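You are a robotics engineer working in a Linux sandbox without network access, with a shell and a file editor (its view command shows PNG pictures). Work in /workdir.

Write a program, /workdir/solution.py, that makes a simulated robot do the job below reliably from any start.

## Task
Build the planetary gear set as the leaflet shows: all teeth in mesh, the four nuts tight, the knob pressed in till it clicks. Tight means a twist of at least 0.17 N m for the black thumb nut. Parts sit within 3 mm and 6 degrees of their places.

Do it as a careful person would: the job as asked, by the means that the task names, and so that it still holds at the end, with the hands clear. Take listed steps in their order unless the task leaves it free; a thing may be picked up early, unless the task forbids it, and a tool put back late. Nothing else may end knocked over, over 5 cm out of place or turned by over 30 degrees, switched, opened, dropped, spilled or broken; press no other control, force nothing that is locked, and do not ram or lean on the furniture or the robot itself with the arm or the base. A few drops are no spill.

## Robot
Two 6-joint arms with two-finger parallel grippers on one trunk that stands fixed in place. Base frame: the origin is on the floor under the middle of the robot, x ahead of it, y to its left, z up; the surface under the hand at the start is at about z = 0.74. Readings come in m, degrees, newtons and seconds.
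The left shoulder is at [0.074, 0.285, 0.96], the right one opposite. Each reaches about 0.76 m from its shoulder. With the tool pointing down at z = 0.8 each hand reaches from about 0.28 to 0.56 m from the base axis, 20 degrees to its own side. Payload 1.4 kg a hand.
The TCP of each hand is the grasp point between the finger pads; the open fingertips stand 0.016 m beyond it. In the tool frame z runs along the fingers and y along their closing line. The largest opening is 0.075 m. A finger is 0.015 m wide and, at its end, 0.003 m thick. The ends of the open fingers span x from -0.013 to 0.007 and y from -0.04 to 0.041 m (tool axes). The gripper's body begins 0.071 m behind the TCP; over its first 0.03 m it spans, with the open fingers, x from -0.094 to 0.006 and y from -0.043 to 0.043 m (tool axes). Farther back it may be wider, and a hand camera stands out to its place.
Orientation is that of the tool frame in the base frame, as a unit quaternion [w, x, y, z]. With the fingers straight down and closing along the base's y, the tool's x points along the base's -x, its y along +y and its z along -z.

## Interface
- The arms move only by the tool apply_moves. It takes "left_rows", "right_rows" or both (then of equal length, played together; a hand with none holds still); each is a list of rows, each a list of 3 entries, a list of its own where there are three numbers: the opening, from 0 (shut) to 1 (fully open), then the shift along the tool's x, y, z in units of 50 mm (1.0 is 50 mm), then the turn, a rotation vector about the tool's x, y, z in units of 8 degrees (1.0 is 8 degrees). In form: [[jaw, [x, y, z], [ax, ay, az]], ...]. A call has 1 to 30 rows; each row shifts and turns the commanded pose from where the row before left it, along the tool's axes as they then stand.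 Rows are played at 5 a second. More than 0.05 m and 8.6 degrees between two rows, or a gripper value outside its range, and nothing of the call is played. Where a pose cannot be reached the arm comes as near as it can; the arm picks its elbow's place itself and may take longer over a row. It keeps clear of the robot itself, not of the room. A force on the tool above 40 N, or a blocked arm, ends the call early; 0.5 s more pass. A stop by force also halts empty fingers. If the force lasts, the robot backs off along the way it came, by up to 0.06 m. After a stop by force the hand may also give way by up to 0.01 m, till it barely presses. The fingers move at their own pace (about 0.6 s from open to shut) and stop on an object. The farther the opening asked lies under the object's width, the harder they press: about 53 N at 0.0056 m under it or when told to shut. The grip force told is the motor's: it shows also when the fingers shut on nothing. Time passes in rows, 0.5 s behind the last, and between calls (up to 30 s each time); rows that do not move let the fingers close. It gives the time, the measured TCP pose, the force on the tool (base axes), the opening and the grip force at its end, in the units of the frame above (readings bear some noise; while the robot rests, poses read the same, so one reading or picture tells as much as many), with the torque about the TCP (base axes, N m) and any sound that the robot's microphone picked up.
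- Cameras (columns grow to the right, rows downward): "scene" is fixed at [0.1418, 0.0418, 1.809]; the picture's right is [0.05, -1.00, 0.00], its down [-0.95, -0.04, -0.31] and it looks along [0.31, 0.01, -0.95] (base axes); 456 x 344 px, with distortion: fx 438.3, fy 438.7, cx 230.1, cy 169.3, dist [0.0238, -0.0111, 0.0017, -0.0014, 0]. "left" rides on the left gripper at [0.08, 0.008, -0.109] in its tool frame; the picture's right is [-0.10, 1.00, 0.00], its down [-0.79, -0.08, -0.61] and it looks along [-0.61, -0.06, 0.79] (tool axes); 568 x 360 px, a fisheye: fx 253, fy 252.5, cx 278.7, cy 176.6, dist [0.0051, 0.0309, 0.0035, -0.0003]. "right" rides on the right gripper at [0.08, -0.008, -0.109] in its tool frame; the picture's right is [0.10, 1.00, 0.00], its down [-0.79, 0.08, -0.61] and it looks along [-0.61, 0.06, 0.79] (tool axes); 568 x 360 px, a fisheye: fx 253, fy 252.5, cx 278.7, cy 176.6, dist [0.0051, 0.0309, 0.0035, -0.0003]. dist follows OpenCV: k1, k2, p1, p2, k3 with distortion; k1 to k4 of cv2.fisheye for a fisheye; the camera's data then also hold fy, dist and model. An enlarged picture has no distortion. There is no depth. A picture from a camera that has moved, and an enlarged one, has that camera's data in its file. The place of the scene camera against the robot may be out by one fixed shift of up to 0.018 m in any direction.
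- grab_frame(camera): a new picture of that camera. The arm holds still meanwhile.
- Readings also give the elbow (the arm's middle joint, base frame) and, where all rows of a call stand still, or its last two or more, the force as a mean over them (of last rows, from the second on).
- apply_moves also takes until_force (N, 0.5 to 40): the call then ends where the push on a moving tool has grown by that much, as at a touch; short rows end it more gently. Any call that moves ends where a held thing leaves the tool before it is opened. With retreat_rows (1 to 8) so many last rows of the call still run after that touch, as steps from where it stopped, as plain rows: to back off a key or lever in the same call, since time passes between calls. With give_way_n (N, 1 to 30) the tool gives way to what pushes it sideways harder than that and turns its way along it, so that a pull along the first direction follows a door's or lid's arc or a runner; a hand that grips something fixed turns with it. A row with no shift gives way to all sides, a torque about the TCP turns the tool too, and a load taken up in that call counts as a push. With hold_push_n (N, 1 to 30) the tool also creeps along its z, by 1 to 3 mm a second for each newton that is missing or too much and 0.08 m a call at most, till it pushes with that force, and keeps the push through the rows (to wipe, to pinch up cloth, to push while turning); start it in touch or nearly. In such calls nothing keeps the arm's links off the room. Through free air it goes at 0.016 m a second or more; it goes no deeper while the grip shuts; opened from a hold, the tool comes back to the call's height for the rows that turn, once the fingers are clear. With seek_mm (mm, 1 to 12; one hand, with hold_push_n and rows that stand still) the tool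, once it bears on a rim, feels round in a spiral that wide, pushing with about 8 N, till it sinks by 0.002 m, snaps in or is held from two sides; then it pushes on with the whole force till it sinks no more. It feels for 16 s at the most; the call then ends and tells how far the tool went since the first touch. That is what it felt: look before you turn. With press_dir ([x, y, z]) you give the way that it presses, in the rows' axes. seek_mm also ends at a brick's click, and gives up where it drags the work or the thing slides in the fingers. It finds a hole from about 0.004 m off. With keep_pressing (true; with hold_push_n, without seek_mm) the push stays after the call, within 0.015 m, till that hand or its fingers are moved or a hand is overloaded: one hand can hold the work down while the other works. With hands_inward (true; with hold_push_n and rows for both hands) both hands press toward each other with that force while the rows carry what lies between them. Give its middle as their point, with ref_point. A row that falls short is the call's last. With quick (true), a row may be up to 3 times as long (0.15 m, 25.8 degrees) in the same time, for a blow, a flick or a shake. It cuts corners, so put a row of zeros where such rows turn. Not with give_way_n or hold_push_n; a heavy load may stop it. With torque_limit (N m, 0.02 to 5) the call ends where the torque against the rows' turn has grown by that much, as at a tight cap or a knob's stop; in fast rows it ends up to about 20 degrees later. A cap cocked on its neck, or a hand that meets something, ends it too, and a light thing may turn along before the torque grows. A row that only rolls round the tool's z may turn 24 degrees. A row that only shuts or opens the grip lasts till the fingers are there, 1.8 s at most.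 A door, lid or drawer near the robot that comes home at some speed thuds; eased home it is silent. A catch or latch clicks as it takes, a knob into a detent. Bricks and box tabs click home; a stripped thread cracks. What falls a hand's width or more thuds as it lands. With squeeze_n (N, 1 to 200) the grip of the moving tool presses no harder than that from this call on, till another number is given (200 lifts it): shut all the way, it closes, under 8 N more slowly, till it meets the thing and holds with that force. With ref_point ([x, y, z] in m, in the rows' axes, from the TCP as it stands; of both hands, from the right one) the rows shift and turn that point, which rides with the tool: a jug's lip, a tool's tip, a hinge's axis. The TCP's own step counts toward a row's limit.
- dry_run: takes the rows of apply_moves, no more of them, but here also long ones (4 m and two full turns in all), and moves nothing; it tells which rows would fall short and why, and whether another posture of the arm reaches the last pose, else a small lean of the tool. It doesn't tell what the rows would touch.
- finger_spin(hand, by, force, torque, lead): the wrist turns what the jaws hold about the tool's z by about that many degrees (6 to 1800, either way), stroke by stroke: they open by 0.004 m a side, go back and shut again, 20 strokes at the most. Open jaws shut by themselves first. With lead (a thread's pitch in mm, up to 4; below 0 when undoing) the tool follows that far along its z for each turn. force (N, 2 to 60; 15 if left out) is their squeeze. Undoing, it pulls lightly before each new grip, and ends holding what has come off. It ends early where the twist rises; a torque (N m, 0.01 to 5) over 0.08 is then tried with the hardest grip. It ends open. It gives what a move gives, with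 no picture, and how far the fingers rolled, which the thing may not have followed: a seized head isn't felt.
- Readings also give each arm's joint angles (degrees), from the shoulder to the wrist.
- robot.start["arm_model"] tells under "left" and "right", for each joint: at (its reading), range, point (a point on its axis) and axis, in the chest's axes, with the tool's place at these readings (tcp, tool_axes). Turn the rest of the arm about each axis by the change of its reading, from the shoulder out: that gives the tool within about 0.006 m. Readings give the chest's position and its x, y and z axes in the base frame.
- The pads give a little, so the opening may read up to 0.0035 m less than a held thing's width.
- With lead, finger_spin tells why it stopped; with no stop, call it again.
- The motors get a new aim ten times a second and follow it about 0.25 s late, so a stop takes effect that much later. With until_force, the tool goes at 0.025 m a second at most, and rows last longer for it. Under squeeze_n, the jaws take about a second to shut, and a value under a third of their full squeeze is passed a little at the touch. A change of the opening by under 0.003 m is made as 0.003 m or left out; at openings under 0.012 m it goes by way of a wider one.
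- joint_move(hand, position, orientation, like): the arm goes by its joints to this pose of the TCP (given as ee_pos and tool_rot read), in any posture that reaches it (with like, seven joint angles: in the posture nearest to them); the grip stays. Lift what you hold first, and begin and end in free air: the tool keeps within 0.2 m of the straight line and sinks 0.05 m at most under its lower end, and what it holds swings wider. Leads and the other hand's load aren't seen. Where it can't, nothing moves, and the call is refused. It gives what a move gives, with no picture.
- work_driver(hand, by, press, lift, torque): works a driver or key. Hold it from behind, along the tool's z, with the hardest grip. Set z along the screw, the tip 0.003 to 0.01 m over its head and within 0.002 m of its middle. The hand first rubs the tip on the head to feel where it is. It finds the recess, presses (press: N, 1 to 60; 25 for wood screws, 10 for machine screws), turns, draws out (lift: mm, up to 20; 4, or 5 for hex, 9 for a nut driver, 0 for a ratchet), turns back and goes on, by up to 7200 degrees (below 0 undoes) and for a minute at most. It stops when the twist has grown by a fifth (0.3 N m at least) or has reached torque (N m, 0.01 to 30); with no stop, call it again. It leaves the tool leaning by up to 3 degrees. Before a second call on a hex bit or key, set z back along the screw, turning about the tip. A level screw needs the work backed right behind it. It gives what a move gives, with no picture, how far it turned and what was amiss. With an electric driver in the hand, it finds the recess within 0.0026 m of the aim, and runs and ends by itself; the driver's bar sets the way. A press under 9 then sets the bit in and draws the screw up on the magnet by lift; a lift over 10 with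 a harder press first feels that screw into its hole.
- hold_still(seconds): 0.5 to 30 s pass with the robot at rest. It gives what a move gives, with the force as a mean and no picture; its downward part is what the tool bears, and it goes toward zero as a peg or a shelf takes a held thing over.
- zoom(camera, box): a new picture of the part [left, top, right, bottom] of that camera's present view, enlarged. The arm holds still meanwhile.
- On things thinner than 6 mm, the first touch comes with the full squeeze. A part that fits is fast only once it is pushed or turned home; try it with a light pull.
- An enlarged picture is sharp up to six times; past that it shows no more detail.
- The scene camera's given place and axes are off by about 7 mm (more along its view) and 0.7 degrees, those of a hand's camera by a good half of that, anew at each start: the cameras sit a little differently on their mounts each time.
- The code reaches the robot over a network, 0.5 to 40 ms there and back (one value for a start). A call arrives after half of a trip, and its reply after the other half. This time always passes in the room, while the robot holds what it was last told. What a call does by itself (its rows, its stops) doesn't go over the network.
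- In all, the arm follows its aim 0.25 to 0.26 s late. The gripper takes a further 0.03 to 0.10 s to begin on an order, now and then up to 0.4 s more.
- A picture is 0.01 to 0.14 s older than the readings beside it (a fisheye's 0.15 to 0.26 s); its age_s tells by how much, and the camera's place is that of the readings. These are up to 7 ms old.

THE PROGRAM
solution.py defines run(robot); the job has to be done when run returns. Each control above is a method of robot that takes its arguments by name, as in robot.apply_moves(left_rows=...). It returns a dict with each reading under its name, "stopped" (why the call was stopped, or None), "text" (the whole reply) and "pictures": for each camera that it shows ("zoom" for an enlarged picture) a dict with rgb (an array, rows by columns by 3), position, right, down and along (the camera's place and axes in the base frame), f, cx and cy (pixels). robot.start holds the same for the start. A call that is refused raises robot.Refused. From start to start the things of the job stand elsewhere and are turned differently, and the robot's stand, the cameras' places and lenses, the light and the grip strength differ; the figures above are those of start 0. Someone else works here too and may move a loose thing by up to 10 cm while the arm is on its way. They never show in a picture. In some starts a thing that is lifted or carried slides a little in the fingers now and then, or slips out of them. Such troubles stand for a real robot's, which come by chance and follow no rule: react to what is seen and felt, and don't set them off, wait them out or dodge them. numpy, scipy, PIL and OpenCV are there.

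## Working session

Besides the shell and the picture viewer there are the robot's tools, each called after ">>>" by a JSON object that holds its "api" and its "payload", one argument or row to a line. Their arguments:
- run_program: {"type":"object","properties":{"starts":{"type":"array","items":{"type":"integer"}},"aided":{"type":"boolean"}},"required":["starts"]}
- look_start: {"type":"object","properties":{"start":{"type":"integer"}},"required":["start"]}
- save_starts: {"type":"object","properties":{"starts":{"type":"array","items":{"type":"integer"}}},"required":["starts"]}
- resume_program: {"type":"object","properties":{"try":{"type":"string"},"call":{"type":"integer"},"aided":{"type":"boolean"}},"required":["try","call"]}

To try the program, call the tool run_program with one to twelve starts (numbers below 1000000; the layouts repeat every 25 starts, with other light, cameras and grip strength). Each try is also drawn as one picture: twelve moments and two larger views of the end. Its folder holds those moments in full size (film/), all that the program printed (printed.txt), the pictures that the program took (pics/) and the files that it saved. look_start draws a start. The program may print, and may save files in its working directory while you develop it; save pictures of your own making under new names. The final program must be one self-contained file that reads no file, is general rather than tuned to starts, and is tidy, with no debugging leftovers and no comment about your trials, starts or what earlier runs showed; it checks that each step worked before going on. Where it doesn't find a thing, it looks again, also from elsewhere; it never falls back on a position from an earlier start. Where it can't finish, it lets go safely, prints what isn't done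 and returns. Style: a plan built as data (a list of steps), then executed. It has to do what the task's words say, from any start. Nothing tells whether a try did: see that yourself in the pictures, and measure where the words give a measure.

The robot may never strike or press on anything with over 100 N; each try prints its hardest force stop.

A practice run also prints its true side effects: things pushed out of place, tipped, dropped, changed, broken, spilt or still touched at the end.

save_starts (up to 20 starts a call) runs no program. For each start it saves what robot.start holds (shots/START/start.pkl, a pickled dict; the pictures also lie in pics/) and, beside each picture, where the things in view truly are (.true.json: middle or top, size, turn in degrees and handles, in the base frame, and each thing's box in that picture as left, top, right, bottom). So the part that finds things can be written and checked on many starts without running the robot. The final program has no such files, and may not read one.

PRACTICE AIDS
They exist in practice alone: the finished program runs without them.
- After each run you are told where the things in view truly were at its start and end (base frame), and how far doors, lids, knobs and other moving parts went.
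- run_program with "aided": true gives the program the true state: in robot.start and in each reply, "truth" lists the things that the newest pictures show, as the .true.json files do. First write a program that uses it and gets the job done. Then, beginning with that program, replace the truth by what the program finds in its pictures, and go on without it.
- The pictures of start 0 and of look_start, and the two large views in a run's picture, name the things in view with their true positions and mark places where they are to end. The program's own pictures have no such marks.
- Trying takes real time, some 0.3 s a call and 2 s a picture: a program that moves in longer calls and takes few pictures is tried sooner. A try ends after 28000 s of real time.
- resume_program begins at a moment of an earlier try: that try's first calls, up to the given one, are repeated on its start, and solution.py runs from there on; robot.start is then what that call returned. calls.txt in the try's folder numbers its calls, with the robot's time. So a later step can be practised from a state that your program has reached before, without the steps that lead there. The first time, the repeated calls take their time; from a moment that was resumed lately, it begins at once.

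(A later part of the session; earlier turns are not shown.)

View /workdir/tmp/m.png

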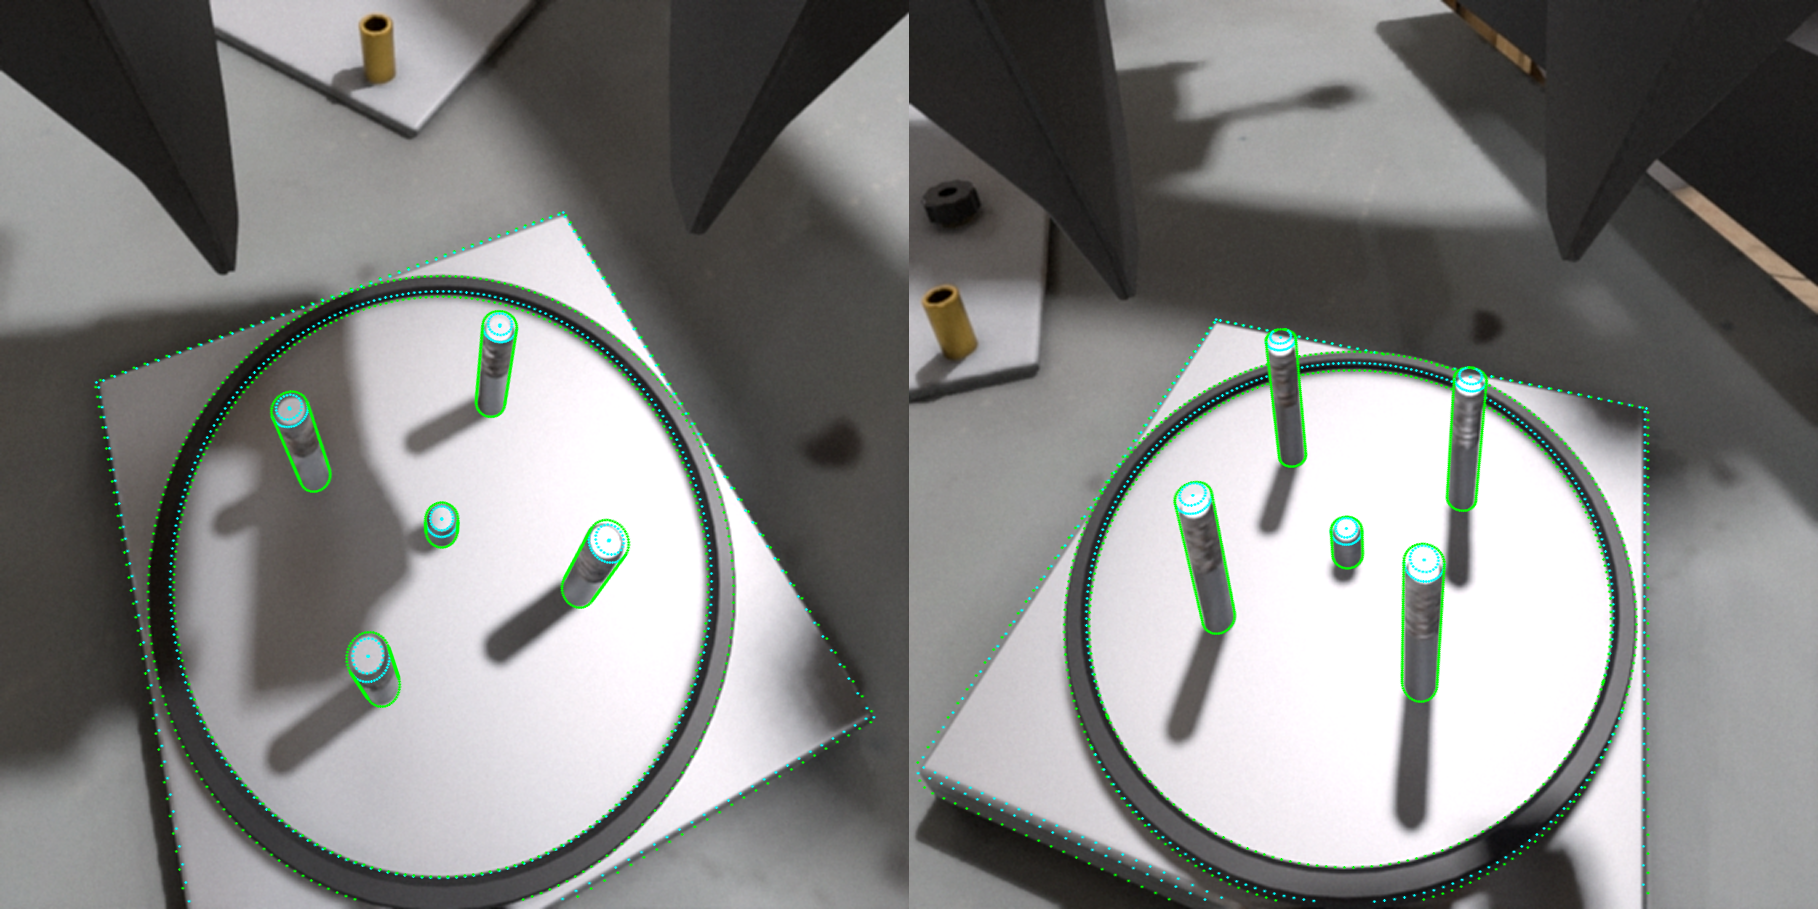

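```bash
cd /workdir && wc -l src/*.py dev/*.py exp/*.py && cat src/10_geometry.py src/20_shapes.py
```

```text
   119 src/10_geometry.py
   212 src/20_shapes.py
   355 src/30_vision.py
   247 src/40_arm.py
   130 src/50_bench.py
    53 src/60_moves.py
    98 src/65_grasps.py
   164 src/70_builder.py
     2 src/90_run.py
    95 dev/base.py
     8 dev/build.py
    11 dev/calls.py
    11 dev/data.py
    12 dev/data2.py
    38 dev/harness.py
    32 dev/kin.py
    56 dev/kinerr.py
    11 dev/ld.py
    19 dev/lib.py
    16 dev/montage.py
    12 dev/offline.py
   186 dev/old_shapes.py
    49 dev/opt_shapes.py
    21 dev/rec.py
    18 dev/t_base.py
    19 dev/t_basedim.py
    34 dev/t_cal.py
    49 dev/t_finger.py
     7 dev/t_lag.py
    27 dev/t_leaf.py
     6 dev/t_look.py
    16 dev/t_plan.py
     8 dev/t_pull.py
    13 dev/t_rec.py
    13 dev/t_rec2.py
    23 dev/t_shapes.py
    20 dev/t_spots.py
    30 exp/e1.py
    48 exp/e2.py
    34 exp/e3.py
  2322 total
"""Builds the planetary gear set of the leaflet with two soft arms and their hand cameras.

Every part is found by its colour, measured by fitting a solid model to enlarged
pictures, carried to the base, lined up there by sight and seated by touch.
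"""
from dataclasses import dataclass, field
from functools import cached_property, lru_cache
from itertools import combinations, product

import cv2
import numpy as np
from scipy.ndimage import maximum_filter1d
from scipy.optimize import least_squares
from scipy.spatial.transform import Rotation

DEG = np.pi / 180
MM = 1e-3
UP = np.array([0.0, 0.0, 1.0])
TABLE = 0.74


# ---------------------------------------------------------------- geometry

def rot(vector):
    return cv2.Rodrigues(np.array(vector, float).reshape(3))[0]


def rotvec(matrix):
    return Rotation.from_matrix(matrix).as_rotvec()


def rx(angle):
    c, s = np.cos(angle), np.sin(angle)
    return np.array([[1, 0, 0], [0, c, -s], [0, s, c]])


def ry(angle):
    c, s = np.cos(angle), np.sin(angle)
    return np.array([[c, 0, s], [0, 1, 0], [-s, 0, c]])


def rz(angle):
    c, s = np.cos(angle), np.sin(angle)
    return np.array([[c, -s, 0], [s, c, 0], [0, 0, 1]])


def pose(rotation=np.eye(3), position=(0, 0, 0)):
    out = np.eye(4)
    out[:3, :3], out[:3, 3] = rotation, position
    return out


def inverse(frame):
    return pose(frame[:3, :3].T, -frame[:3, :3].T @ frame[:3, 3])


def carry(frame, points):
    return np.asarray(points) @ frame[:3, :3].T + frame[:3, 3]


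def shifted(frame, offset):
    return pose(frame[:3, :3], frame[:3, 3] + offset)


def turned(frame, rotation, pivot):
    return pose(rotation @ frame[:3, :3], pivot + rotation @ (frame[:3, 3] - pivot))


def blend(first, second, share):
    turn = rotvec(second[:3, :3] @ first[:3, :3].T)
    return pose(rot(turn * share) @ first[:3, :3], first[:3, 3] + share * (second[:3, 3] - first[:3, 3]))


def difference(first, second, point=(0, 0, 0)):
    """The shift of a point of the second frame, and the turn, that take it to the first."""
    return np.r_[carry(first, point) - carry(second, point), rotvec(first[:3, :3] @ second[:3, :3].T)]


def norm(vectors):
    return np.linalg.norm(vectors, axis=-1)


def unit(vectors):
    return vectors / np.maximum(norm(vectors), 1e-12)[..., None]


def angle_between(first, second):
    return float(np.arccos(np.clip(unit(first) @ unit(second), -1, 1)))


def swing(first, second):
    """The least rotation that takes one direction into another."""
    axis = np.cross(first, second)
    if norm(axis) < 1e-9:
        axis = np.cross(first, [0.6, 0.8, 0.1])
    return rot(unit(axis) * angle_between(first, second))


def heading(vector):
    return float(np.arctan2(vector[1], vector[0]))


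def flat(angle):
    return np.array([np.cos(angle), np.sin(angle), 0.0])


def wrap(angle, period=2 * np.pi):
    return (angle + period / 2) % period - period / 2


def tilt(frame):
    return angle_between(frame[:3, 2], UP)


def spin(frame):
    """The turn of a part about its own axis, once it is stood upright."""
    return heading(swing(frame[:3, 2], UP) @ frame[:3, 0])


# ---------------------------------------------------------------- solid models (sizes in mm)

def circle(radius, count):
    angles = np.arange(count) * 2 * np.pi / count
    return np.c_[np.cos(angles), np.sin(angles)] * np.reshape(radius, (-1, 1))


def lobed(radius, depth, lobes, count):
    return circle(radius - depth / 2 * (1 - np.cos(np.arange(count) * 2 * np.pi * lobes / count)), count)


def toothed(flank, teeth, narrow=0.0, inset=0.0):
    """An outline with a tooth on the x axis; flank lists (radius, half width) from the inside out."""
    radii, widths = np.array(flank, float).T
    half = np.arcsin((widths - narrow) / radii)
    radii = radii - inset * np.linspace(0, 1, len(radii))
    angles = (np.r_[-half, half[::-1]] + np.arange(teeth)[:, None] * 2 * np.pi / teeth).ravel()
    return np.c_[np.cos(angles), np.sin(angles)] * np.tile(np.r_[radii, radii[::-1]], teeth)[:, None]


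def oblong(half_x, half_y, count=32):
    corners = np.array([[1, -1], [1, 1], [-1, 1], [-1, -1], [1, -1]]) * [half_x, half_y]
    return np.vstack([np.linspace(a, b, count // 4, endpoint=False) for a, b in zip(corners, corners[1:])])


def thinned(points, spacing):
    return points[np.unique(np.round(points / spacing) @ [1, 1e4, 1e8], return_index=True)[1]]


class Piece:
    """A solid between an outer and an inner stack of outlines, each given as (height, outline or radius)."""

    def __init__(self, colour, outer, inner=None, count=32, at=(0, 0), edges=True):
        self.colour, self.at = colour, np.array([at[0], at[1], 0.0]) * MM
        solid, inner = inner is None, inner or [(outer[0][0], 0.01), (outer[-1][0], 0.01)]
        stacks = [[(z, circle(r, count) if np.isscalar(r) else r) for z, r in s] for s in (outer, inner)]
        self.low, self.high = outer[0][0] * MM, outer[-1][0] * MM
        self.radius = max(norm(outline).max() for _, outline in stacks[0]) * MM
        self.outer, self.inner = (self.tabulate(stack) for stack in stacks)
        self.inner -= solid
        loop = stacks[0] + stacks[1][::-1]
        self.mesh = np.array([np.c_[outline, np.full(len(outline), z)] for z, outline in loop]) * MM + self.at
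        self.edges = self.trace() if edges else None

    def tabulate(self, stack):
        heights = np.array([z for z, _ in stack]) + np.arange(len(stack)) * 1e-6
        table = []
        for z in (self.low + (np.arange(48) + 0.5) / 48 * (self.high - self.low)) / MM:
            k = np.clip(np.searchsorted(heights, z), 1, len(stack) - 1)
            share = (z - heights[k - 1]) / (heights[k] - heights[k - 1])
            line = stack[k - 1][1] * (1 - share) + stack[k][1] * share
            table.append(np.interp((np.arange(720) + 0.5) * np.pi / 360 - np.pi, np.arctan2(line[:, 1], line[:, 0]),
                                   norm(line), period=2 * np.pi))
        return np.array(table) * MM

    def trace(self):
        """Sample points on the mesh edges, with tangent, both face normals and the length they stand for."""
        here = self.mesh
        beside, above = np.roll(here, -1, 1), np.roll(here, -1, 0)
        faces = unit(np.cross(beside - above, np.roll(above, -1, 1) - here))
        start = np.vstack([here.reshape(-1, 3)] * 2)
        end = np.vstack([beside.reshape(-1, 3), above.reshape(-1, 3)])
        first = np.vstack([faces.reshape(-1, 3)] * 2)
        second = np.vstack([np.roll(faces, 1, 0).reshape(-1, 3), np.roll(faces, 1, 1).reshape(-1, 3)])
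        length = norm(end - start)
        keep = (length > 0.05 * MM) & ((first * second).sum(1) < 0.9999)
        parts = np.where(keep, np.ceil(length / (0.7 * MM + self.radius / 40)), 0).astype(int)
        index = np.repeat(np.arange(len(start)), parts)
        share = (np.arange(len(index)) - np.repeat(np.cumsum(parts) - parts, parts) + 0.5) / parts[index]
        along = (end - start)[index]
        return (start[index] + along * share[:, None], unit(along), first[index], second[index],
                length[index] / parts[index])

    def skin(self, spacing):
        """Points all over the surface, no farther apart than the spacing."""
        points = []
        for low, high in zip(self.mesh, np.roll(self.mesh, -1, 0)):
            rungs = np.linspace(low, high, int(norm(high - low).max() / spacing) + 2)
            beside = np.roll(rungs, -1, 1)
            points.append(np.linspace(rungs, beside, int(norm(beside - rungs).max() / spacing) + 1, False).reshape(-1, 3))
        return thinned(np.vstack(points), spacing * 0.6)

    def gap(self, points):
        """About how far each point is from the piece; below 0 it is inside."""
        local = points - self.at
        row = np.clip(((local[..., 2] - self.low) / (self.high - self.low) * 48).astype(int), 0, 47)
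        column = ((np.arctan2(local[..., 1], local[..., 0]) + np.pi) * 360 / np.pi).astype(int) % 720
        radius = np.hypot(local[..., 0], local[..., 1])
        return np.maximum(np.maximum(radius - self.outer[row, column], self.inner[row, column] - radius),
                          np.maximum(self.low - local[..., 2], local[..., 2] - self.high))

    def hit(self, eye, rays):
        """How far each ray goes until it meets the piece."""
        start = eye - self.at
        square = (rays[:, :2] ** 2).sum(1) + 1e-12
        middle = -(rays[:, :2] @ start[:2]) / square
        half = np.sqrt(np.maximum(middle ** 2 - (start[:2] @ start[:2] - self.radius ** 2) / square, 0))
        slab = (np.array([[self.low], [self.high]]) - start[2]) / (rays[:, 2] + 1e-12)
        near = np.maximum(np.maximum(middle - half, slab.min(0)), 0)
        far = np.minimum(middle + half, slab.max(0))
        distance = np.full(len(rays), np.inf)
        some = np.flatnonzero(far > near)
        if len(some):
            steps = near[some, None] + (far - near)[some, None] * (np.arange(20) + 0.3) / 20
            inside = self.gap(eye + rays[some, None] * steps[..., None]) < 0
            distance[some] = np.where(inside, steps, np.inf).min(1)
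        return distance


@dataclass(eq=False)
class Shape:
    """A part's model. Its frame has z along the axis and the origin in the underside."""
    name: str
    colour: str
    pieces: list
    period: float = 0.0

    def __post_init__(self):
        points = np.vstack([piece.mesh.reshape(-1, 3) for piece in self.pieces])
        self.height, self.radius = points[:, 2].max(), norm(points[:, :2]).max()
        self.middle = UP * self.height / 2
        self.size = np.hypot(2 * self.radius, self.height)
        self.points = thinned(points, self.size / 16)

    @cached_property
    def skin(self):
        return np.vstack([piece.skin(1.2 * MM) for piece in self.pieces])


def post(low, high, radius, foot=0.0, head=0.0):
    """A round stack of outlines whose radius is less by foot and by head at its ends."""
    stack = [(low, radius - foot), (low + abs(foot), radius), (high - abs(head), radius), (high, radius - head)]
    return list(dict.fromkeys(stack))


def fluted(low, high, radius, depth, lobes, bevel):
    full, end = lobed(radius, depth, lobes, 6 * lobes), lobed(radius - bevel, depth, lobes, 6 * lobes)
    return [(low, end), (low + bevel, full), (high - bevel, full), (high, end)]


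def gear_shape(name, colour, bore):
    flank = [(14.75, 1.9), (17.37, 2.3), (18.9, 1.7), (20.4, 0.87)]
    full, ridge = toothed(flank, 12), toothed(flank, 12, 0.4, 0.95)
    hole = toothed([(bore, bore * share) for share in (0.22, 0.16, 0.1, 0.04)], 12)
    return Shape(name, colour, [Piece(colour, [(0, ridge), (1.95, full), (10.05, full), (12, ridge)], [(0, hole), (12, hole)]),
                                Piece(colour, post(12, 24, 11, 0, 0.6), post(12, 24, bore, 0, -1), 48)], 30 * DEG)


def ring_shape():
    """The ring has a gap between two teeth on its x axis."""
    full, ridge = toothed([(51.5, 3.4), (57.0, 0.85)], 36), toothed([(52.4, 4.0), (57.0, 1.45)], 36)
    wall = [(z, toothed([(r, r * 0.0654), (r, r * 0.0218)], 36)) for z, r in post(0, 16, 66, 0.5, 0.5)]
    return Shape("ring", "blue", [Piece("blue", wall, [(0, ridge), (1.9, full), (14.1, full), (16, ridge)])], 10 * DEG)


def bridge_shape():
    spots = [36 * flat(k * np.pi / 2)[:2] for k in range(4)]
    eyes = [Piece("green", post(0, 10, 11, 0.6, 0.6), post(0, 10, 4.5, 0, -1), at=spot) for spot in spots]
    arms = [Piece("green", [(0, oblong(*size)), (10, oblong(*size))], at=spot * 0.55)
            for spot, size in zip(spots, [(8, 6.4), (6.4, 8)] * 2)]
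    return Shape("bridge", "green", [Piece("green", post(0, 10, 14.5, 0.6, 0.6), post(0, 10, 7.5, 0, -1))] + eyes + arms, 90 * DEG)


def base_shape():
    plate = [(0, oblong(75, 75, 64)), (10, oblong(75, 75, 64)), (11, oblong(74, 74, 64))]
    studs = [Piece("steel", post(11, 59, 4, 0, 1.2), count=24, at=36 * flat((k + 0.5) * np.pi / 2)[:2]) for k in range(4)]
    return Shape("base", "black", [Piece("grey", plate, count=64), Piece("black", post(11, 14.4, 71.7), post(11, 14.4, 66.5), 120),
                                   Piece("steel", post(11, 22.4, 4, 0, 1.2), count=24)] + studs, 90 * DEG)


@lru_cache
def finger_shape(width):
    """Both fingers in the tool's frame."""
    sections = [(-56, 5, -80, 24), (-29, 4.7, -38.8, 13.5), (-10, 6.2, -26.3, 5.9), (7, 5.3, -15.2, 3.9),
                (14.5, 5.2, -7.6, 2.55), (16, 3.5, -6.3, 1.8)]
    pieces = []
    for side in (1, -1):
        stack = [(z, oblong((front - back) / 2, thick / 2, 48) + [(front + back) / 2, side * (thick / 2 - 0.9)])
                 for z, front, back, thick in sections]
        for part, edges in ((stack[:2], False), (stack[1:3], True), (stack[2:], True)):
            pieces.append(Piece("dark", part, count=48, at=(0, side * (width / MM / 2 + 0.9)), edges=edges))
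    shape = Shape("fingers", "dark", pieces)
    shape.middle = UP * 16 * MM
    return shape


def block(low, high, spacing):
    axes = [np.linspace(a, b, int((b - a) / spacing) + 2) for a, b in zip(low, high)]
    points = np.stack(np.meshgrid(*axes), -1).reshape(-1, 3)
    return points[((points == low) | (points == high)).any(1)] * MM


FINGER_SKIN = np.vstack([piece.skin(spacing * MM) for piece, spacing in zip(finger_shape(0).pieces, (9, 6, 3))])
BODY_SKIN = np.vstack([block((-94, -50, -130), (6, 50, -71), 12), block((66, -20, -130), (94, 20, -100), 8)])


def hand_skin(*widths):
    """Points on the gripper and its camera, in the tool's frame, with the fingers at each of these openings."""
    return np.vstack([BODY_SKIN] + [(FINGER_SKIN + [0, width / 2, 0]) * [1, side, 1] for width in widths for side in (1, -1)])


BASE, RING, BRIDGE = base_shape(), ring_shape(), bridge_shape()
PLANET, SUN = gear_shape("planet", "orange", 6.4), gear_shape("sun", "yellow", 4.37)
STUD = Shape("stud", "steel", [Piece("steel", post(0, 59, 4, 0, 1.2))])
STUDS = [36 * MM * flat((k + 0.5) * np.pi / 2) for k in range(4)]
BUSHING = Shape("bushing", "brass", [Piece("brass", post(0, 26, 6, 0.6, 0.6), post(0, 26, 4.2, -0.5, -0.5), 40)])
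NUT = Shape("nut", "black", [Piece("black", fluted(3.8, 15, 12, 1.07, 10, 1.05), post(3.8, 15, 4.4), 60),
                             Piece("brass", post(0, 3.8, 7.4), post(0, 3.8, 4.4))], 36 * DEG)
KNOB = Shape("knob", "red", [Piece("red", fluted(38.2, 52.7, 16, 0.9, 14, 1.5), count=84),
                             Piece("red", post(0, 9.3, 3.55, 1.2) + post(9.3, 38.2, 6.45, 0.9))], 2 * np.pi / 14)
```

```bash
cd /workdir && cat src/30_vision.py
```

```text
# ---------------------------------------------------------------- pictures and model fitting

CHROMA = {"blue": (0.15, 0.28, 0.57), "orange": (0.62, 0.27, 0.11), "yellow": (0.54, 0.42, 0.04),
          "brass": (0.48, 0.36, 0.16), "green": (0.21, 0.52, 0.27), "red": (0.68, 0.17, 0.15),
          "sky": (0.264, 0.337, 0.399)}
MOST_TILT = {RING: 30 * DEG, BRIDGE: 30 * DEG, BUSHING: 90 * DEG, PLANET: np.pi, SUN: np.pi, NUT: np.pi, KNOB: np.pi}
SPOT_RADII = {RING: (55, 64, 75), BRIDGE: (0, 24, 54), PLANET: (0, 16, 30), SUN: (0, 16, 30), KNOB: (0, 14, 45),
              NUT: (0, 10, 20), BUSHING: (0, 6, 20)}


def likeness(rgb, colour):
    """0 to 1: how much of a part's colour there is in each pixel, whatever its brightness."""
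    total = rgb.sum(-1, keepdims=True)
    chroma = (rgb - total / 3) / (total + 12)
    wanted = np.array(CHROMA[colour], np.float32) - np.float32(1 / 3)
    along = chroma @ (wanted / (wanted @ wanted))
    across = norm(chroma - along[..., None] * wanted) / norm(wanted)
    return np.clip(along, 0, 1) * np.exp(-(across / (0.1 + 0.25 * np.clip(along, 0, 2))) ** 2)


class View:
    """A picture with its lens and its camera's pose."""

    def __init__(self, picture, frame, gains=1.0, angles=None):
        self.rgb, self.frame, self.angles = (picture["rgb"] * gains).astype(np.float32), frame, angles
        self.focal = np.array([picture["f"], picture.get("fy", picture["f"])])
        self.centre = np.array([picture["cx"], picture["cy"]])
        self.bend = np.array(picture["dist"]) if picture.get("model") == "fisheye" else None
        self.blurs = {}

    @property
    def eye(self):
        return self.frame[:3, 3]

    def stretch(self, angle):
        return angle * (1 + np.polyval(np.r_[self.bend[::-1], 0], angle ** 2))

    def project(self, points):
        local = (np.asarray(points) - self.eye) @ self.frame[:3, :3]
        if self.bend is None:
            return self.centre + self.focal * local[..., :2] / np.maximum(local[..., 2:], 1e-4)
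        radius = norm(local[..., :2])[..., None] + 1e-12
        angle = np.minimum(np.arctan2(radius, local[..., 2:]), 1.6)
        return self.centre + self.focal * local[..., :2] / radius * self.stretch(angle)

    def rays(self, pixels):
        plane = (np.asarray(pixels, float) - self.centre) / self.focal
        radius = norm(plane)[..., None] + 1e-12
        angles = np.linspace(0, 1.6, 400)
        angle = np.arctan(radius) if self.bend is None else np.interp(radius, self.stretch(angles), angles)
        return np.concatenate([plane / radius * np.sin(angle), np.cos(angle)], -1) @ self.frame[:3, :3].T

    def on_level(self, pixels, height):
        rays = self.rays(pixels)
        return self.eye + rays * ((height - self.eye[2]) / np.minimum(rays[..., 2:], -0.02))

    def covers(self, pixels, margin=2):
        return ((pixels >= margin) & (pixels < np.array(self.rgb.shape[1::-1]) - 1 - margin)).all(-1)

    def sample(self, pixels, blur):
        if blur not in self.blurs:
            self.blurs[blur] = cv2.GaussianBlur(self.rgb, (0, 0), blur)
        grid = np.asarray(pixels, np.float32)
        return cv2.remap(self.blurs[blur], grid[..., 0], grid[..., 1], cv2.INTER_LINEAR, borderMode=cv2.BORDER_REPLICATE)


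def first_hits(eye, rays, things):
    """The distance along each ray to the nearest of the things, and the colour there."""
    distance, colour = np.full(len(rays), np.inf), np.full(len(rays), "none", "U8")
    for shape, frame in things:
        local_eye, local_rays = carry(inverse(frame), eye), rays @ frame[:3, :3]
        for piece in shape.pieces:
            found = piece.hit(local_eye, local_rays)
            colour[found < distance] = piece.colour
            distance = np.minimum(distance, found)
    return distance, colour


def visible_edges(view, shape, frame, others, limit=700):
    """Edge points of a model that the camera sees, with their direction and the colours on both sides."""
    eye = carry(inverse(frame), view.eye)
    found = []
    for piece in shape.pieces:
        if piece.edges is None:
            continue
        points, tangents, first, second, lengths = piece.edges
        sight = unit(points - eye)
        a, b = (first * sight).sum(1) < 0, (second * sight).sum(1) < 0
        outline = a != b
        keep = outline | (a & b & ((first * second).sum(1) < 0.8))
        side = np.cross(tangents[keep], sight[keep])
        outward = unit(side) * np.where(((first + second)[keep] * side).sum(1) < 0, -1, 1)[:, None]
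        found.append((points[keep], outward, outline[keep], lengths[keep] * norm(side), np.full(keep.sum(), piece.colour, "U8")))
    points, outward, outline, lengths, colour = (np.concatenate(column) for column in zip(*found))
    some = np.flatnonzero(view.covers(view.project(carry(frame, points)), 4))
    if len(some) > 2 * limit:
        some = some[np.linspace(0, len(some) - 1, 2 * limit).astype(int)]
    sight = carry(frame, points[some] + outward[some] * outline[some, None] * 0.4 * MM) - view.eye
    distance, behind = first_hits(view.eye, unit(sight), [(shape, frame), *others])
    seen = distance > norm(sight) - 1.2 * MM
    behind = np.where(outline[some], behind, colour[some])[seen]
    some = some[seen]
    return points[some], outward[some], lengths[some], colour[some], behind


class Profiles:
    """The picture's edge strength across each visible model edge."""

    def __init__(self, view, shape, frame, others, reach):
        self.view = view
        self.points, outward, lengths, colour, behind = visible_edges(view, shape, frame, others)
        self.count = len(self.points)
        if self.count < 5:
            return
        self.pixels = view.project(carry(frame, self.points))
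        across = view.project(carry(frame, self.points + outward * 0.1 * MM)) - self.pixels
        self.normals, self.scale = unit(across), norm(across) / (0.1 * MM)
        self.step = max(0.75, round(reach * np.median(self.scale) / 14 * 2) / 2)
        self.offsets = np.arange(-18, 19) * self.step
        line = self.pixels[:, None] + self.normals[:, None] * self.offsets[:, None]
        aside = self.normals[:, None, ::-1] * [1, -1] * 1.5
        rgb = sum(view.sample(line + k * aside, max(0.8, self.step * 0.8)) for k in (-1, 0, 1)) / 3
        self.slope = norm(np.roll(rgb, -1, 1) - np.roll(rgb, 1, 1))
        inner, outer = np.roll(rgb, 3, 1), np.roll(rgb, -3, 1)
        level = (inner + outer).mean(-1) / 2 + 20
        strength = np.sqrt(np.clip((self.slope - 2) / level, 0, 1))
        self.sure = (colour != behind) & np.isin(colour, [*CHROMA, "black", "dark"])
        for name in set(colour[self.sure]):
            rows = self.sure & (colour == name)
            if name == "black":
                drop = np.log((outer[rows].mean(-1) + 8) / (inner[rows].mean(-1) + 8)) / 0.6
                drop *= np.clip(2 * (rgb[rows].mean(-1).min(1, keepdims=True) + 12) / (inner[rows].mean(-1) + 12) - 0.5, 0, 1)
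            elif name == "dark":
                drop = np.log((outer[rows].mean(-1) + 8) / (inner[rows].mean(-1) + 8)) / 0.3
            else:
                drop = (likeness(inner[rows], name) - likeness(outer[rows], name)) / 0.5
            strength[rows] *= np.clip(drop, 0, 1)
        peak = (self.slope >= np.roll(self.slope, 1, 1)) & (self.slope > np.roll(self.slope, -1, 1))
        peak[:, :3] = peak[:, -3:] = False
        self.strength = strength * peak * view.covers(line)
        before, after = np.roll(self.slope, 1, 1), np.roll(self.slope, -1, 1)
        self.places = self.offsets + self.step * 0.5 * (after - before) / np.maximum(2 * self.slope - before - after, 1e-6)
        self.weights = lengths / lengths.mean() * np.where(self.sure, 1.0, 0.4 if reach < 2.5 * MM else 0.03)

    def match(self, frame, width):
        """Each point's distance in pixels to the likeliest picture edge, and that edge's strength."""
        moved = ((self.view.project(carry(frame, self.points)) - self.pixels) * self.normals).sum(1)
        gaps = self.places - moved[:, None]
        votes = self.strength * np.exp(-0.5 * (gaps / np.maximum(width * self.scale, 0.8)[:, None]) ** 2)
        best = np.arange(self.count), votes.argmax(1)
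        return gaps[best], np.minimum(votes[best] / 0.35, 1)

    def jacobian(self, frame, pivot):
        world = carry(frame, self.points)
        here = self.view.project(world)
        slope = np.stack([((self.view.project(world + axis * 1e-5) - here) * self.normals).sum(1) / 1e-5 for axis in np.eye(3)], 1)
        return np.hstack([slope, np.cross(world - pivot, slope)])


@dataclass
class Fit:
    frame: np.ndarray
    score: float = 0.0
    seen: float = 0.0
    information: np.ndarray = field(default_factory=lambda: np.zeros((6, 6)))

    def merit(self):
        return self.score


def fit_shape(views, shape, guess, others=(), reaches=(4, 2, 1, 0.6), shift=20 * MM, turn=30 * DEG, prior=None):
    """Refines a part's pose until its edges lie on those of the pictures.

    reaches: how far, in mm, each pass looks for edges. shift and turn: how far the pose may stray from
    the prior, for all axes or for each. The score is the share of the outline that was matched.
    """
    prior = guess if prior is None else prior
    stiffness = np.r_[np.ones(3) / shift, np.ones(3) / turn] ** 2
    fit = Fit(guess)
    for reach in reaches:
        sets = [Profiles(view, shape, fit.frame, others, reach * MM) for view in views]
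        sets = [edges for edges in sets if edges.count >= 5]
        if not sets:
            return Fit(fit.frame)
        for width in reach * MM * np.array([0.6, 0.45, 0.3, 0.2]):
            pivot = carry(fit.frame, shape.middle)
            stray = np.r_[pivot - carry(prior, shape.middle), rotvec(fit.frame[:3, :3] @ prior[:3, :3].T)]
            fit.information, pull = np.zeros((6, 6)), -stiffness * stray
            for edges in sets:
                gaps, votes = edges.match(fit.frame, width)
                jacobian = edges.jacobian(fit.frame, pivot)
                weights = edges.weights * votes / (8 * np.maximum(width * edges.scale, 0.8) ** 2)
                fit.information += jacobian.T @ (jacobian * weights[:, None])
                pull += jacobian.T @ (weights * gaps)
            step = np.linalg.solve(fit.information + np.diag(stiffness), pull)
            fit.frame = shifted(turned(fit.frame, rot(step[3:]), pivot), step[:3])
    votes = np.concatenate([edges.match(fit.frame, 0.2 * MM)[1] for edges in sets])
    weights = np.concatenate([edges.weights * np.where(edges.sure, 1.0, 0.25) for edges in sets])
    fit.score, fit.seen = float(votes @ weights / weights.sum()), float(weights.sum())
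    return fit


def fit_spins(views, shape, guess, others=(), **options):
    """The best fit out of guesses that are spread over the part's turn about its axis."""
    count = int(np.ceil(shape.period * shape.radius / min(9 * MM, shape.period * shape.radius / 3 + 1e-9))) or 1
    guesses = [guess @ pose(rz(shape.period * k / count)) for k in range(count)]
    fits = [fit_shape(views, shape, frame, others, **options) for frame in guesses]
    return max(fits, key=Fit.merit)


def attitudes(shape, most_tilt):
    """Turns of a part that cover, coarsely, all the ways it can lie."""
    spins = np.arange(0, shape.period or 1, {BRIDGE: 10 * DEG, PLANET: 10 * DEG, SUN: 10 * DEG}.get(shape, 1))
    return [rz(way) @ ry(slant) @ rz(turn - way) for slant in np.arange(0, most_tilt + 1e-6, 15 * DEG)
            for way in np.linspace(0, 2 * np.pi, int(20 * np.sin(slant)) + 1, False) for turn in spins]


def search_shape(view, shape, near, floor, most_tilt):
    """Poses, best first, in which a part that rests on the floor has its outline on edges of the picture."""
    cell = max(0.9 * MM, shape.size / 55)
    shrink = norm(near - view.eye) / view.focal[0] / cell
    rgb = cv2.resize(view.rgb, None, fx=shrink, fy=shrink, interpolation=cv2.INTER_AREA)
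    marks = -np.log(rgb.mean(-1) + 8) / 0.5 if shape.colour == "black" else likeness(rgb, shape.colour)

    def slopes(image):
        image = cv2.GaussianBlur(np.float32(image), (0, 0), 1.1)
        return np.dstack([cv2.Sobel(image, -1, 1, 0), cv2.Sobel(image, -1, 0, 1)])

    field = slopes(marks)
    field = np.pad(field / (norm(field)[..., None] + 0.7), ((20, 20), (20, 20), (0, 0))).astype(np.float32)
    skin, found = thinned(shape.skin, cell * 0.8) - shape.middle, []
    for rotation in attitudes(shape, most_tilt):
        points = skin @ rotation.T
        height = floor - points[:, 2].min()
        middle = view.on_level(view.project(near), height)
        pixels = (view.project(points + middle) + 0.5) * shrink
        corner = pixels.min(0).astype(int) - 3
        stamp = np.zeros(pixels.max(0).astype(int)[::-1] - corner[::-1] + 4, np.float32)
        stamp[tuple((pixels.astype(int) - corner).T[::-1])] = 1
        stamp = slopes(cv2.morphologyEx(stamp, cv2.MORPH_CLOSE, np.ones((2, 2))))
        if (np.array(stamp.shape) <= field.shape).all():
            votes = cv2.matchTemplate(field, stamp, cv2.TM_CCORR) / norm(stamp).sum()
            moves = np.stack(np.meshgrid(*map(np.arange, votes.shape[::-1])), -1) - 20 - corner
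            votes -= 0.1 * norm(moves) * cell / (shape.size + 0.02)
            move = moves[np.unravel_index(votes.argmax(), votes.shape)]
            middle = view.on_level(view.project(middle) + move / shrink, height)
            found.append((votes.max(), pose(rotation, middle - rotation @ shape.middle)))
    return [frame for _, frame in sorted(found, key=lambda entry: -entry[0])]


def resting(shape, frame, floor):
    return shifted(frame, UP * (floor - carry(frame, shape.points)[:, 2].min()))


def recognise(view, shape, near, floor, others, upright):
    """Fits, best first, of a part that lies about there: only standing, or in any way."""
    starts = []
    for frame in search_shape(view, shape, near, floor, 0 if upright else MOST_TILT[shape]):
        if len(starts) < 6 and all(angle_between(frame[:3, 2], other[:3, 2]) > 22 * DEG for other in starts):
            starts.append(frame)
    fits = []
    for start in starts:
        fit = fit_spins([view], shape, start, others, reaches=(3, 2, 1.2), shift=np.array([8, 8, 4]) * MM, turn=(3 if upright else 12) * DEG)
        fits.append(fit_shape([view], shape, fit.frame, others, (1.5, 1, 0.6), np.array([8, 8, 4]) * MM, 12 * DEG, resting(shape, fit.frame, floor)))
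    return sorted(fits, key=Fit.merit, reverse=True)


def white_balance(view):
    """Gains that make the grey table in a picture neutral."""
    rgb = view.rgb[20:140, 150:420].reshape(-1, 3) + 1
    return 1 / np.median(rgb / rgb.mean(1, keepdims=True), axis=0)


class Plan:
    """A wide picture redrawn as seen from above, for things of about the given height."""
    STEP = 1.25 * MM

    def __init__(self, view, height, fingers):
        span = np.arange(-0.3, 0.3, self.STEP)
        middle = view.eye + unit(view.frame[:3, 2] * [1, 1, 0]) * 0.12
        self.points = np.stack(np.broadcast_arrays(middle[0] + span[:, None], middle[1] + span, height), -1)
        pixels = view.project(self.points).astype(np.float32)
        hidden = np.zeros(view.rgb.shape[:2], np.uint8)
        hidden[280:] = 1
        for piece in fingers[0].pieces:
            outline = view.project(carry(fingers[1], piece.mesh.reshape(-1, 3)))
            cv2.fillConvexPoly(hidden, cv2.convexHull(outline.astype(np.int32)), 1)
        hidden = cv2.remap(cv2.dilate(hidden, np.ones((9, 9))), pixels[..., 0], pixels[..., 1], cv2.INTER_NEAREST)
        self.view, self.rgb = view, view.sample(pixels, 0.7)
        steep = -unit(self.points - view.eye)[..., 2] > 0.45
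        self.valid = view.covers(pixels) & (hidden == 0) & steep & (norm(pixels - view.centre) < 270)

    def disc(self, radius):
        size = 2 * int(radius / self.STEP) + 1
        return cv2.getStructuringElement(cv2.MORPH_ELLIPSE, (size, size))

    def darkness(self, radius):
        """How much darker than their surroundings the things narrower than twice the radius are."""
        light = np.log(self.rgb.max(-1) + 10)
        return cv2.morphologyEx(light, cv2.MORPH_BLACKHAT, self.disc(radius)) * self.valid

    def share(self, marks, inner, outer):
        """For each cell, the mean of the marks in the band between two radii around it."""
        size = int(outer / self.STEP) + 1
        radius = np.hypot(*np.mgrid[-size:size + 1, -size:size + 1]) * self.STEP
        stamp = ((radius >= inner) & (radius <= outer)).astype(np.float32)
        return cv2.filter2D(np.float32(marks), -1, stamp / stamp.sum(), borderType=cv2.BORDER_CONSTANT)

    def rim(self):
        """How plainly the likeliest black rim shows, and its middle."""
        lines = np.clip(self.darkness(7 * MM), 0, 0.7) * (likeness(self.rgb, "blue") < 0.2)
        votes = np.max([self.share(lines, radius - 2.5 * MM, radius + 2.5 * MM) for radius in np.array([65, 69, 73]) * MM], 0)
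        return float(votes.max()), self.points[np.unravel_index(votes.argmax(), votes.shape)]

    def spots(self, shape):
        """Where parts of this kind seem to lie on the grey table, as (votes, point)."""
        tint = np.ptp(self.rgb, axis=-1) / (self.rgb.max(-1) + 25)
        if shape.colour == "black":
            marks = np.clip((self.darkness(20 * MM) - 0.3) / 0.3, 0, 1) * (tint < 0.2)
        else:
            marks = np.clip(2 * likeness(self.rgb, shape.colour) - 0.4, 0, 1) * self.valid
        inner, outer, around = np.array(SPOT_RADII[shape]) * MM
        votes = self.share(marks, inner, outer) - 2 * self.share(marks, around, around + 5 * MM)
        votes *= self.share((tint < 0.16) | ~self.valid, around, around + 0.02) > 0.5
        peaks = (votes > 0.3) & (votes == cv2.dilate(votes, np.ones((2 * int(outer / self.STEP) + 5,) * 2)))
        return list(zip(votes[peaks], self.points[peaks]))

    def bin_cells(self):
        """The points of the plan that the light blue bin covers."""
        marks = cv2.morphologyEx(np.uint8((likeness(self.rgb, "sky") > 0.45) & (likeness(self.rgb, "blue") < 0.45) & self.valid),
                                 cv2.MORPH_OPEN, self.disc(4 * MM))
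        _, labels, stats, _ = cv2.connectedComponentsWithStats(marks)
        large = np.isin(labels, np.flatnonzero(stats[1:, 4] * self.STEP ** 2 > 0.04 ** 2) + 1)
        if large.any():
            return cv2.fillConvexPoly(np.zeros_like(marks), cv2.convexHull(np.int32(np.argwhere(large)[:, ::-1])), 1) > 0
        return large


def landmarks(views):
    """Points in the room that two of the pictures agree on."""
    sift, features, points = cv2.SIFT_create(), [], [np.zeros((0, 3))]
    for view in views:
        keys, looks = sift.detectAndCompute(np.uint8(np.clip(view.rgb.mean(-1), 0, 255)), None)
        if len(keys) > 10:
            features.append((view.eye, view.rays([key.pt for key in keys]), looks))
    for (eye, rays, looks), (other_eye, other_rays, other_looks) in combinations(features, 2):
        pairs = [(a.queryIdx, a.trainIdx) for a, b in cv2.BFMatcher().knnMatch(looks, other_looks, 2) if a.distance < 0.75 * b.distance]
        first, second = rays[[a for a, _ in pairs]], other_rays[[b for _, b in pairs]]
        across = np.cross(first, second)
        depth = (np.cross(other_eye - eye, second) * across).sum(1) / (norm(across) ** 2 + 1e-12)
        good = (np.abs(unit(across) @ (other_eye - eye)) < 5 * MM) & (norm(across) > 0.2) & (depth > 0.1)
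        points.append((eye + first * depth[:, None])[good])
    return np.vstack(points)
```

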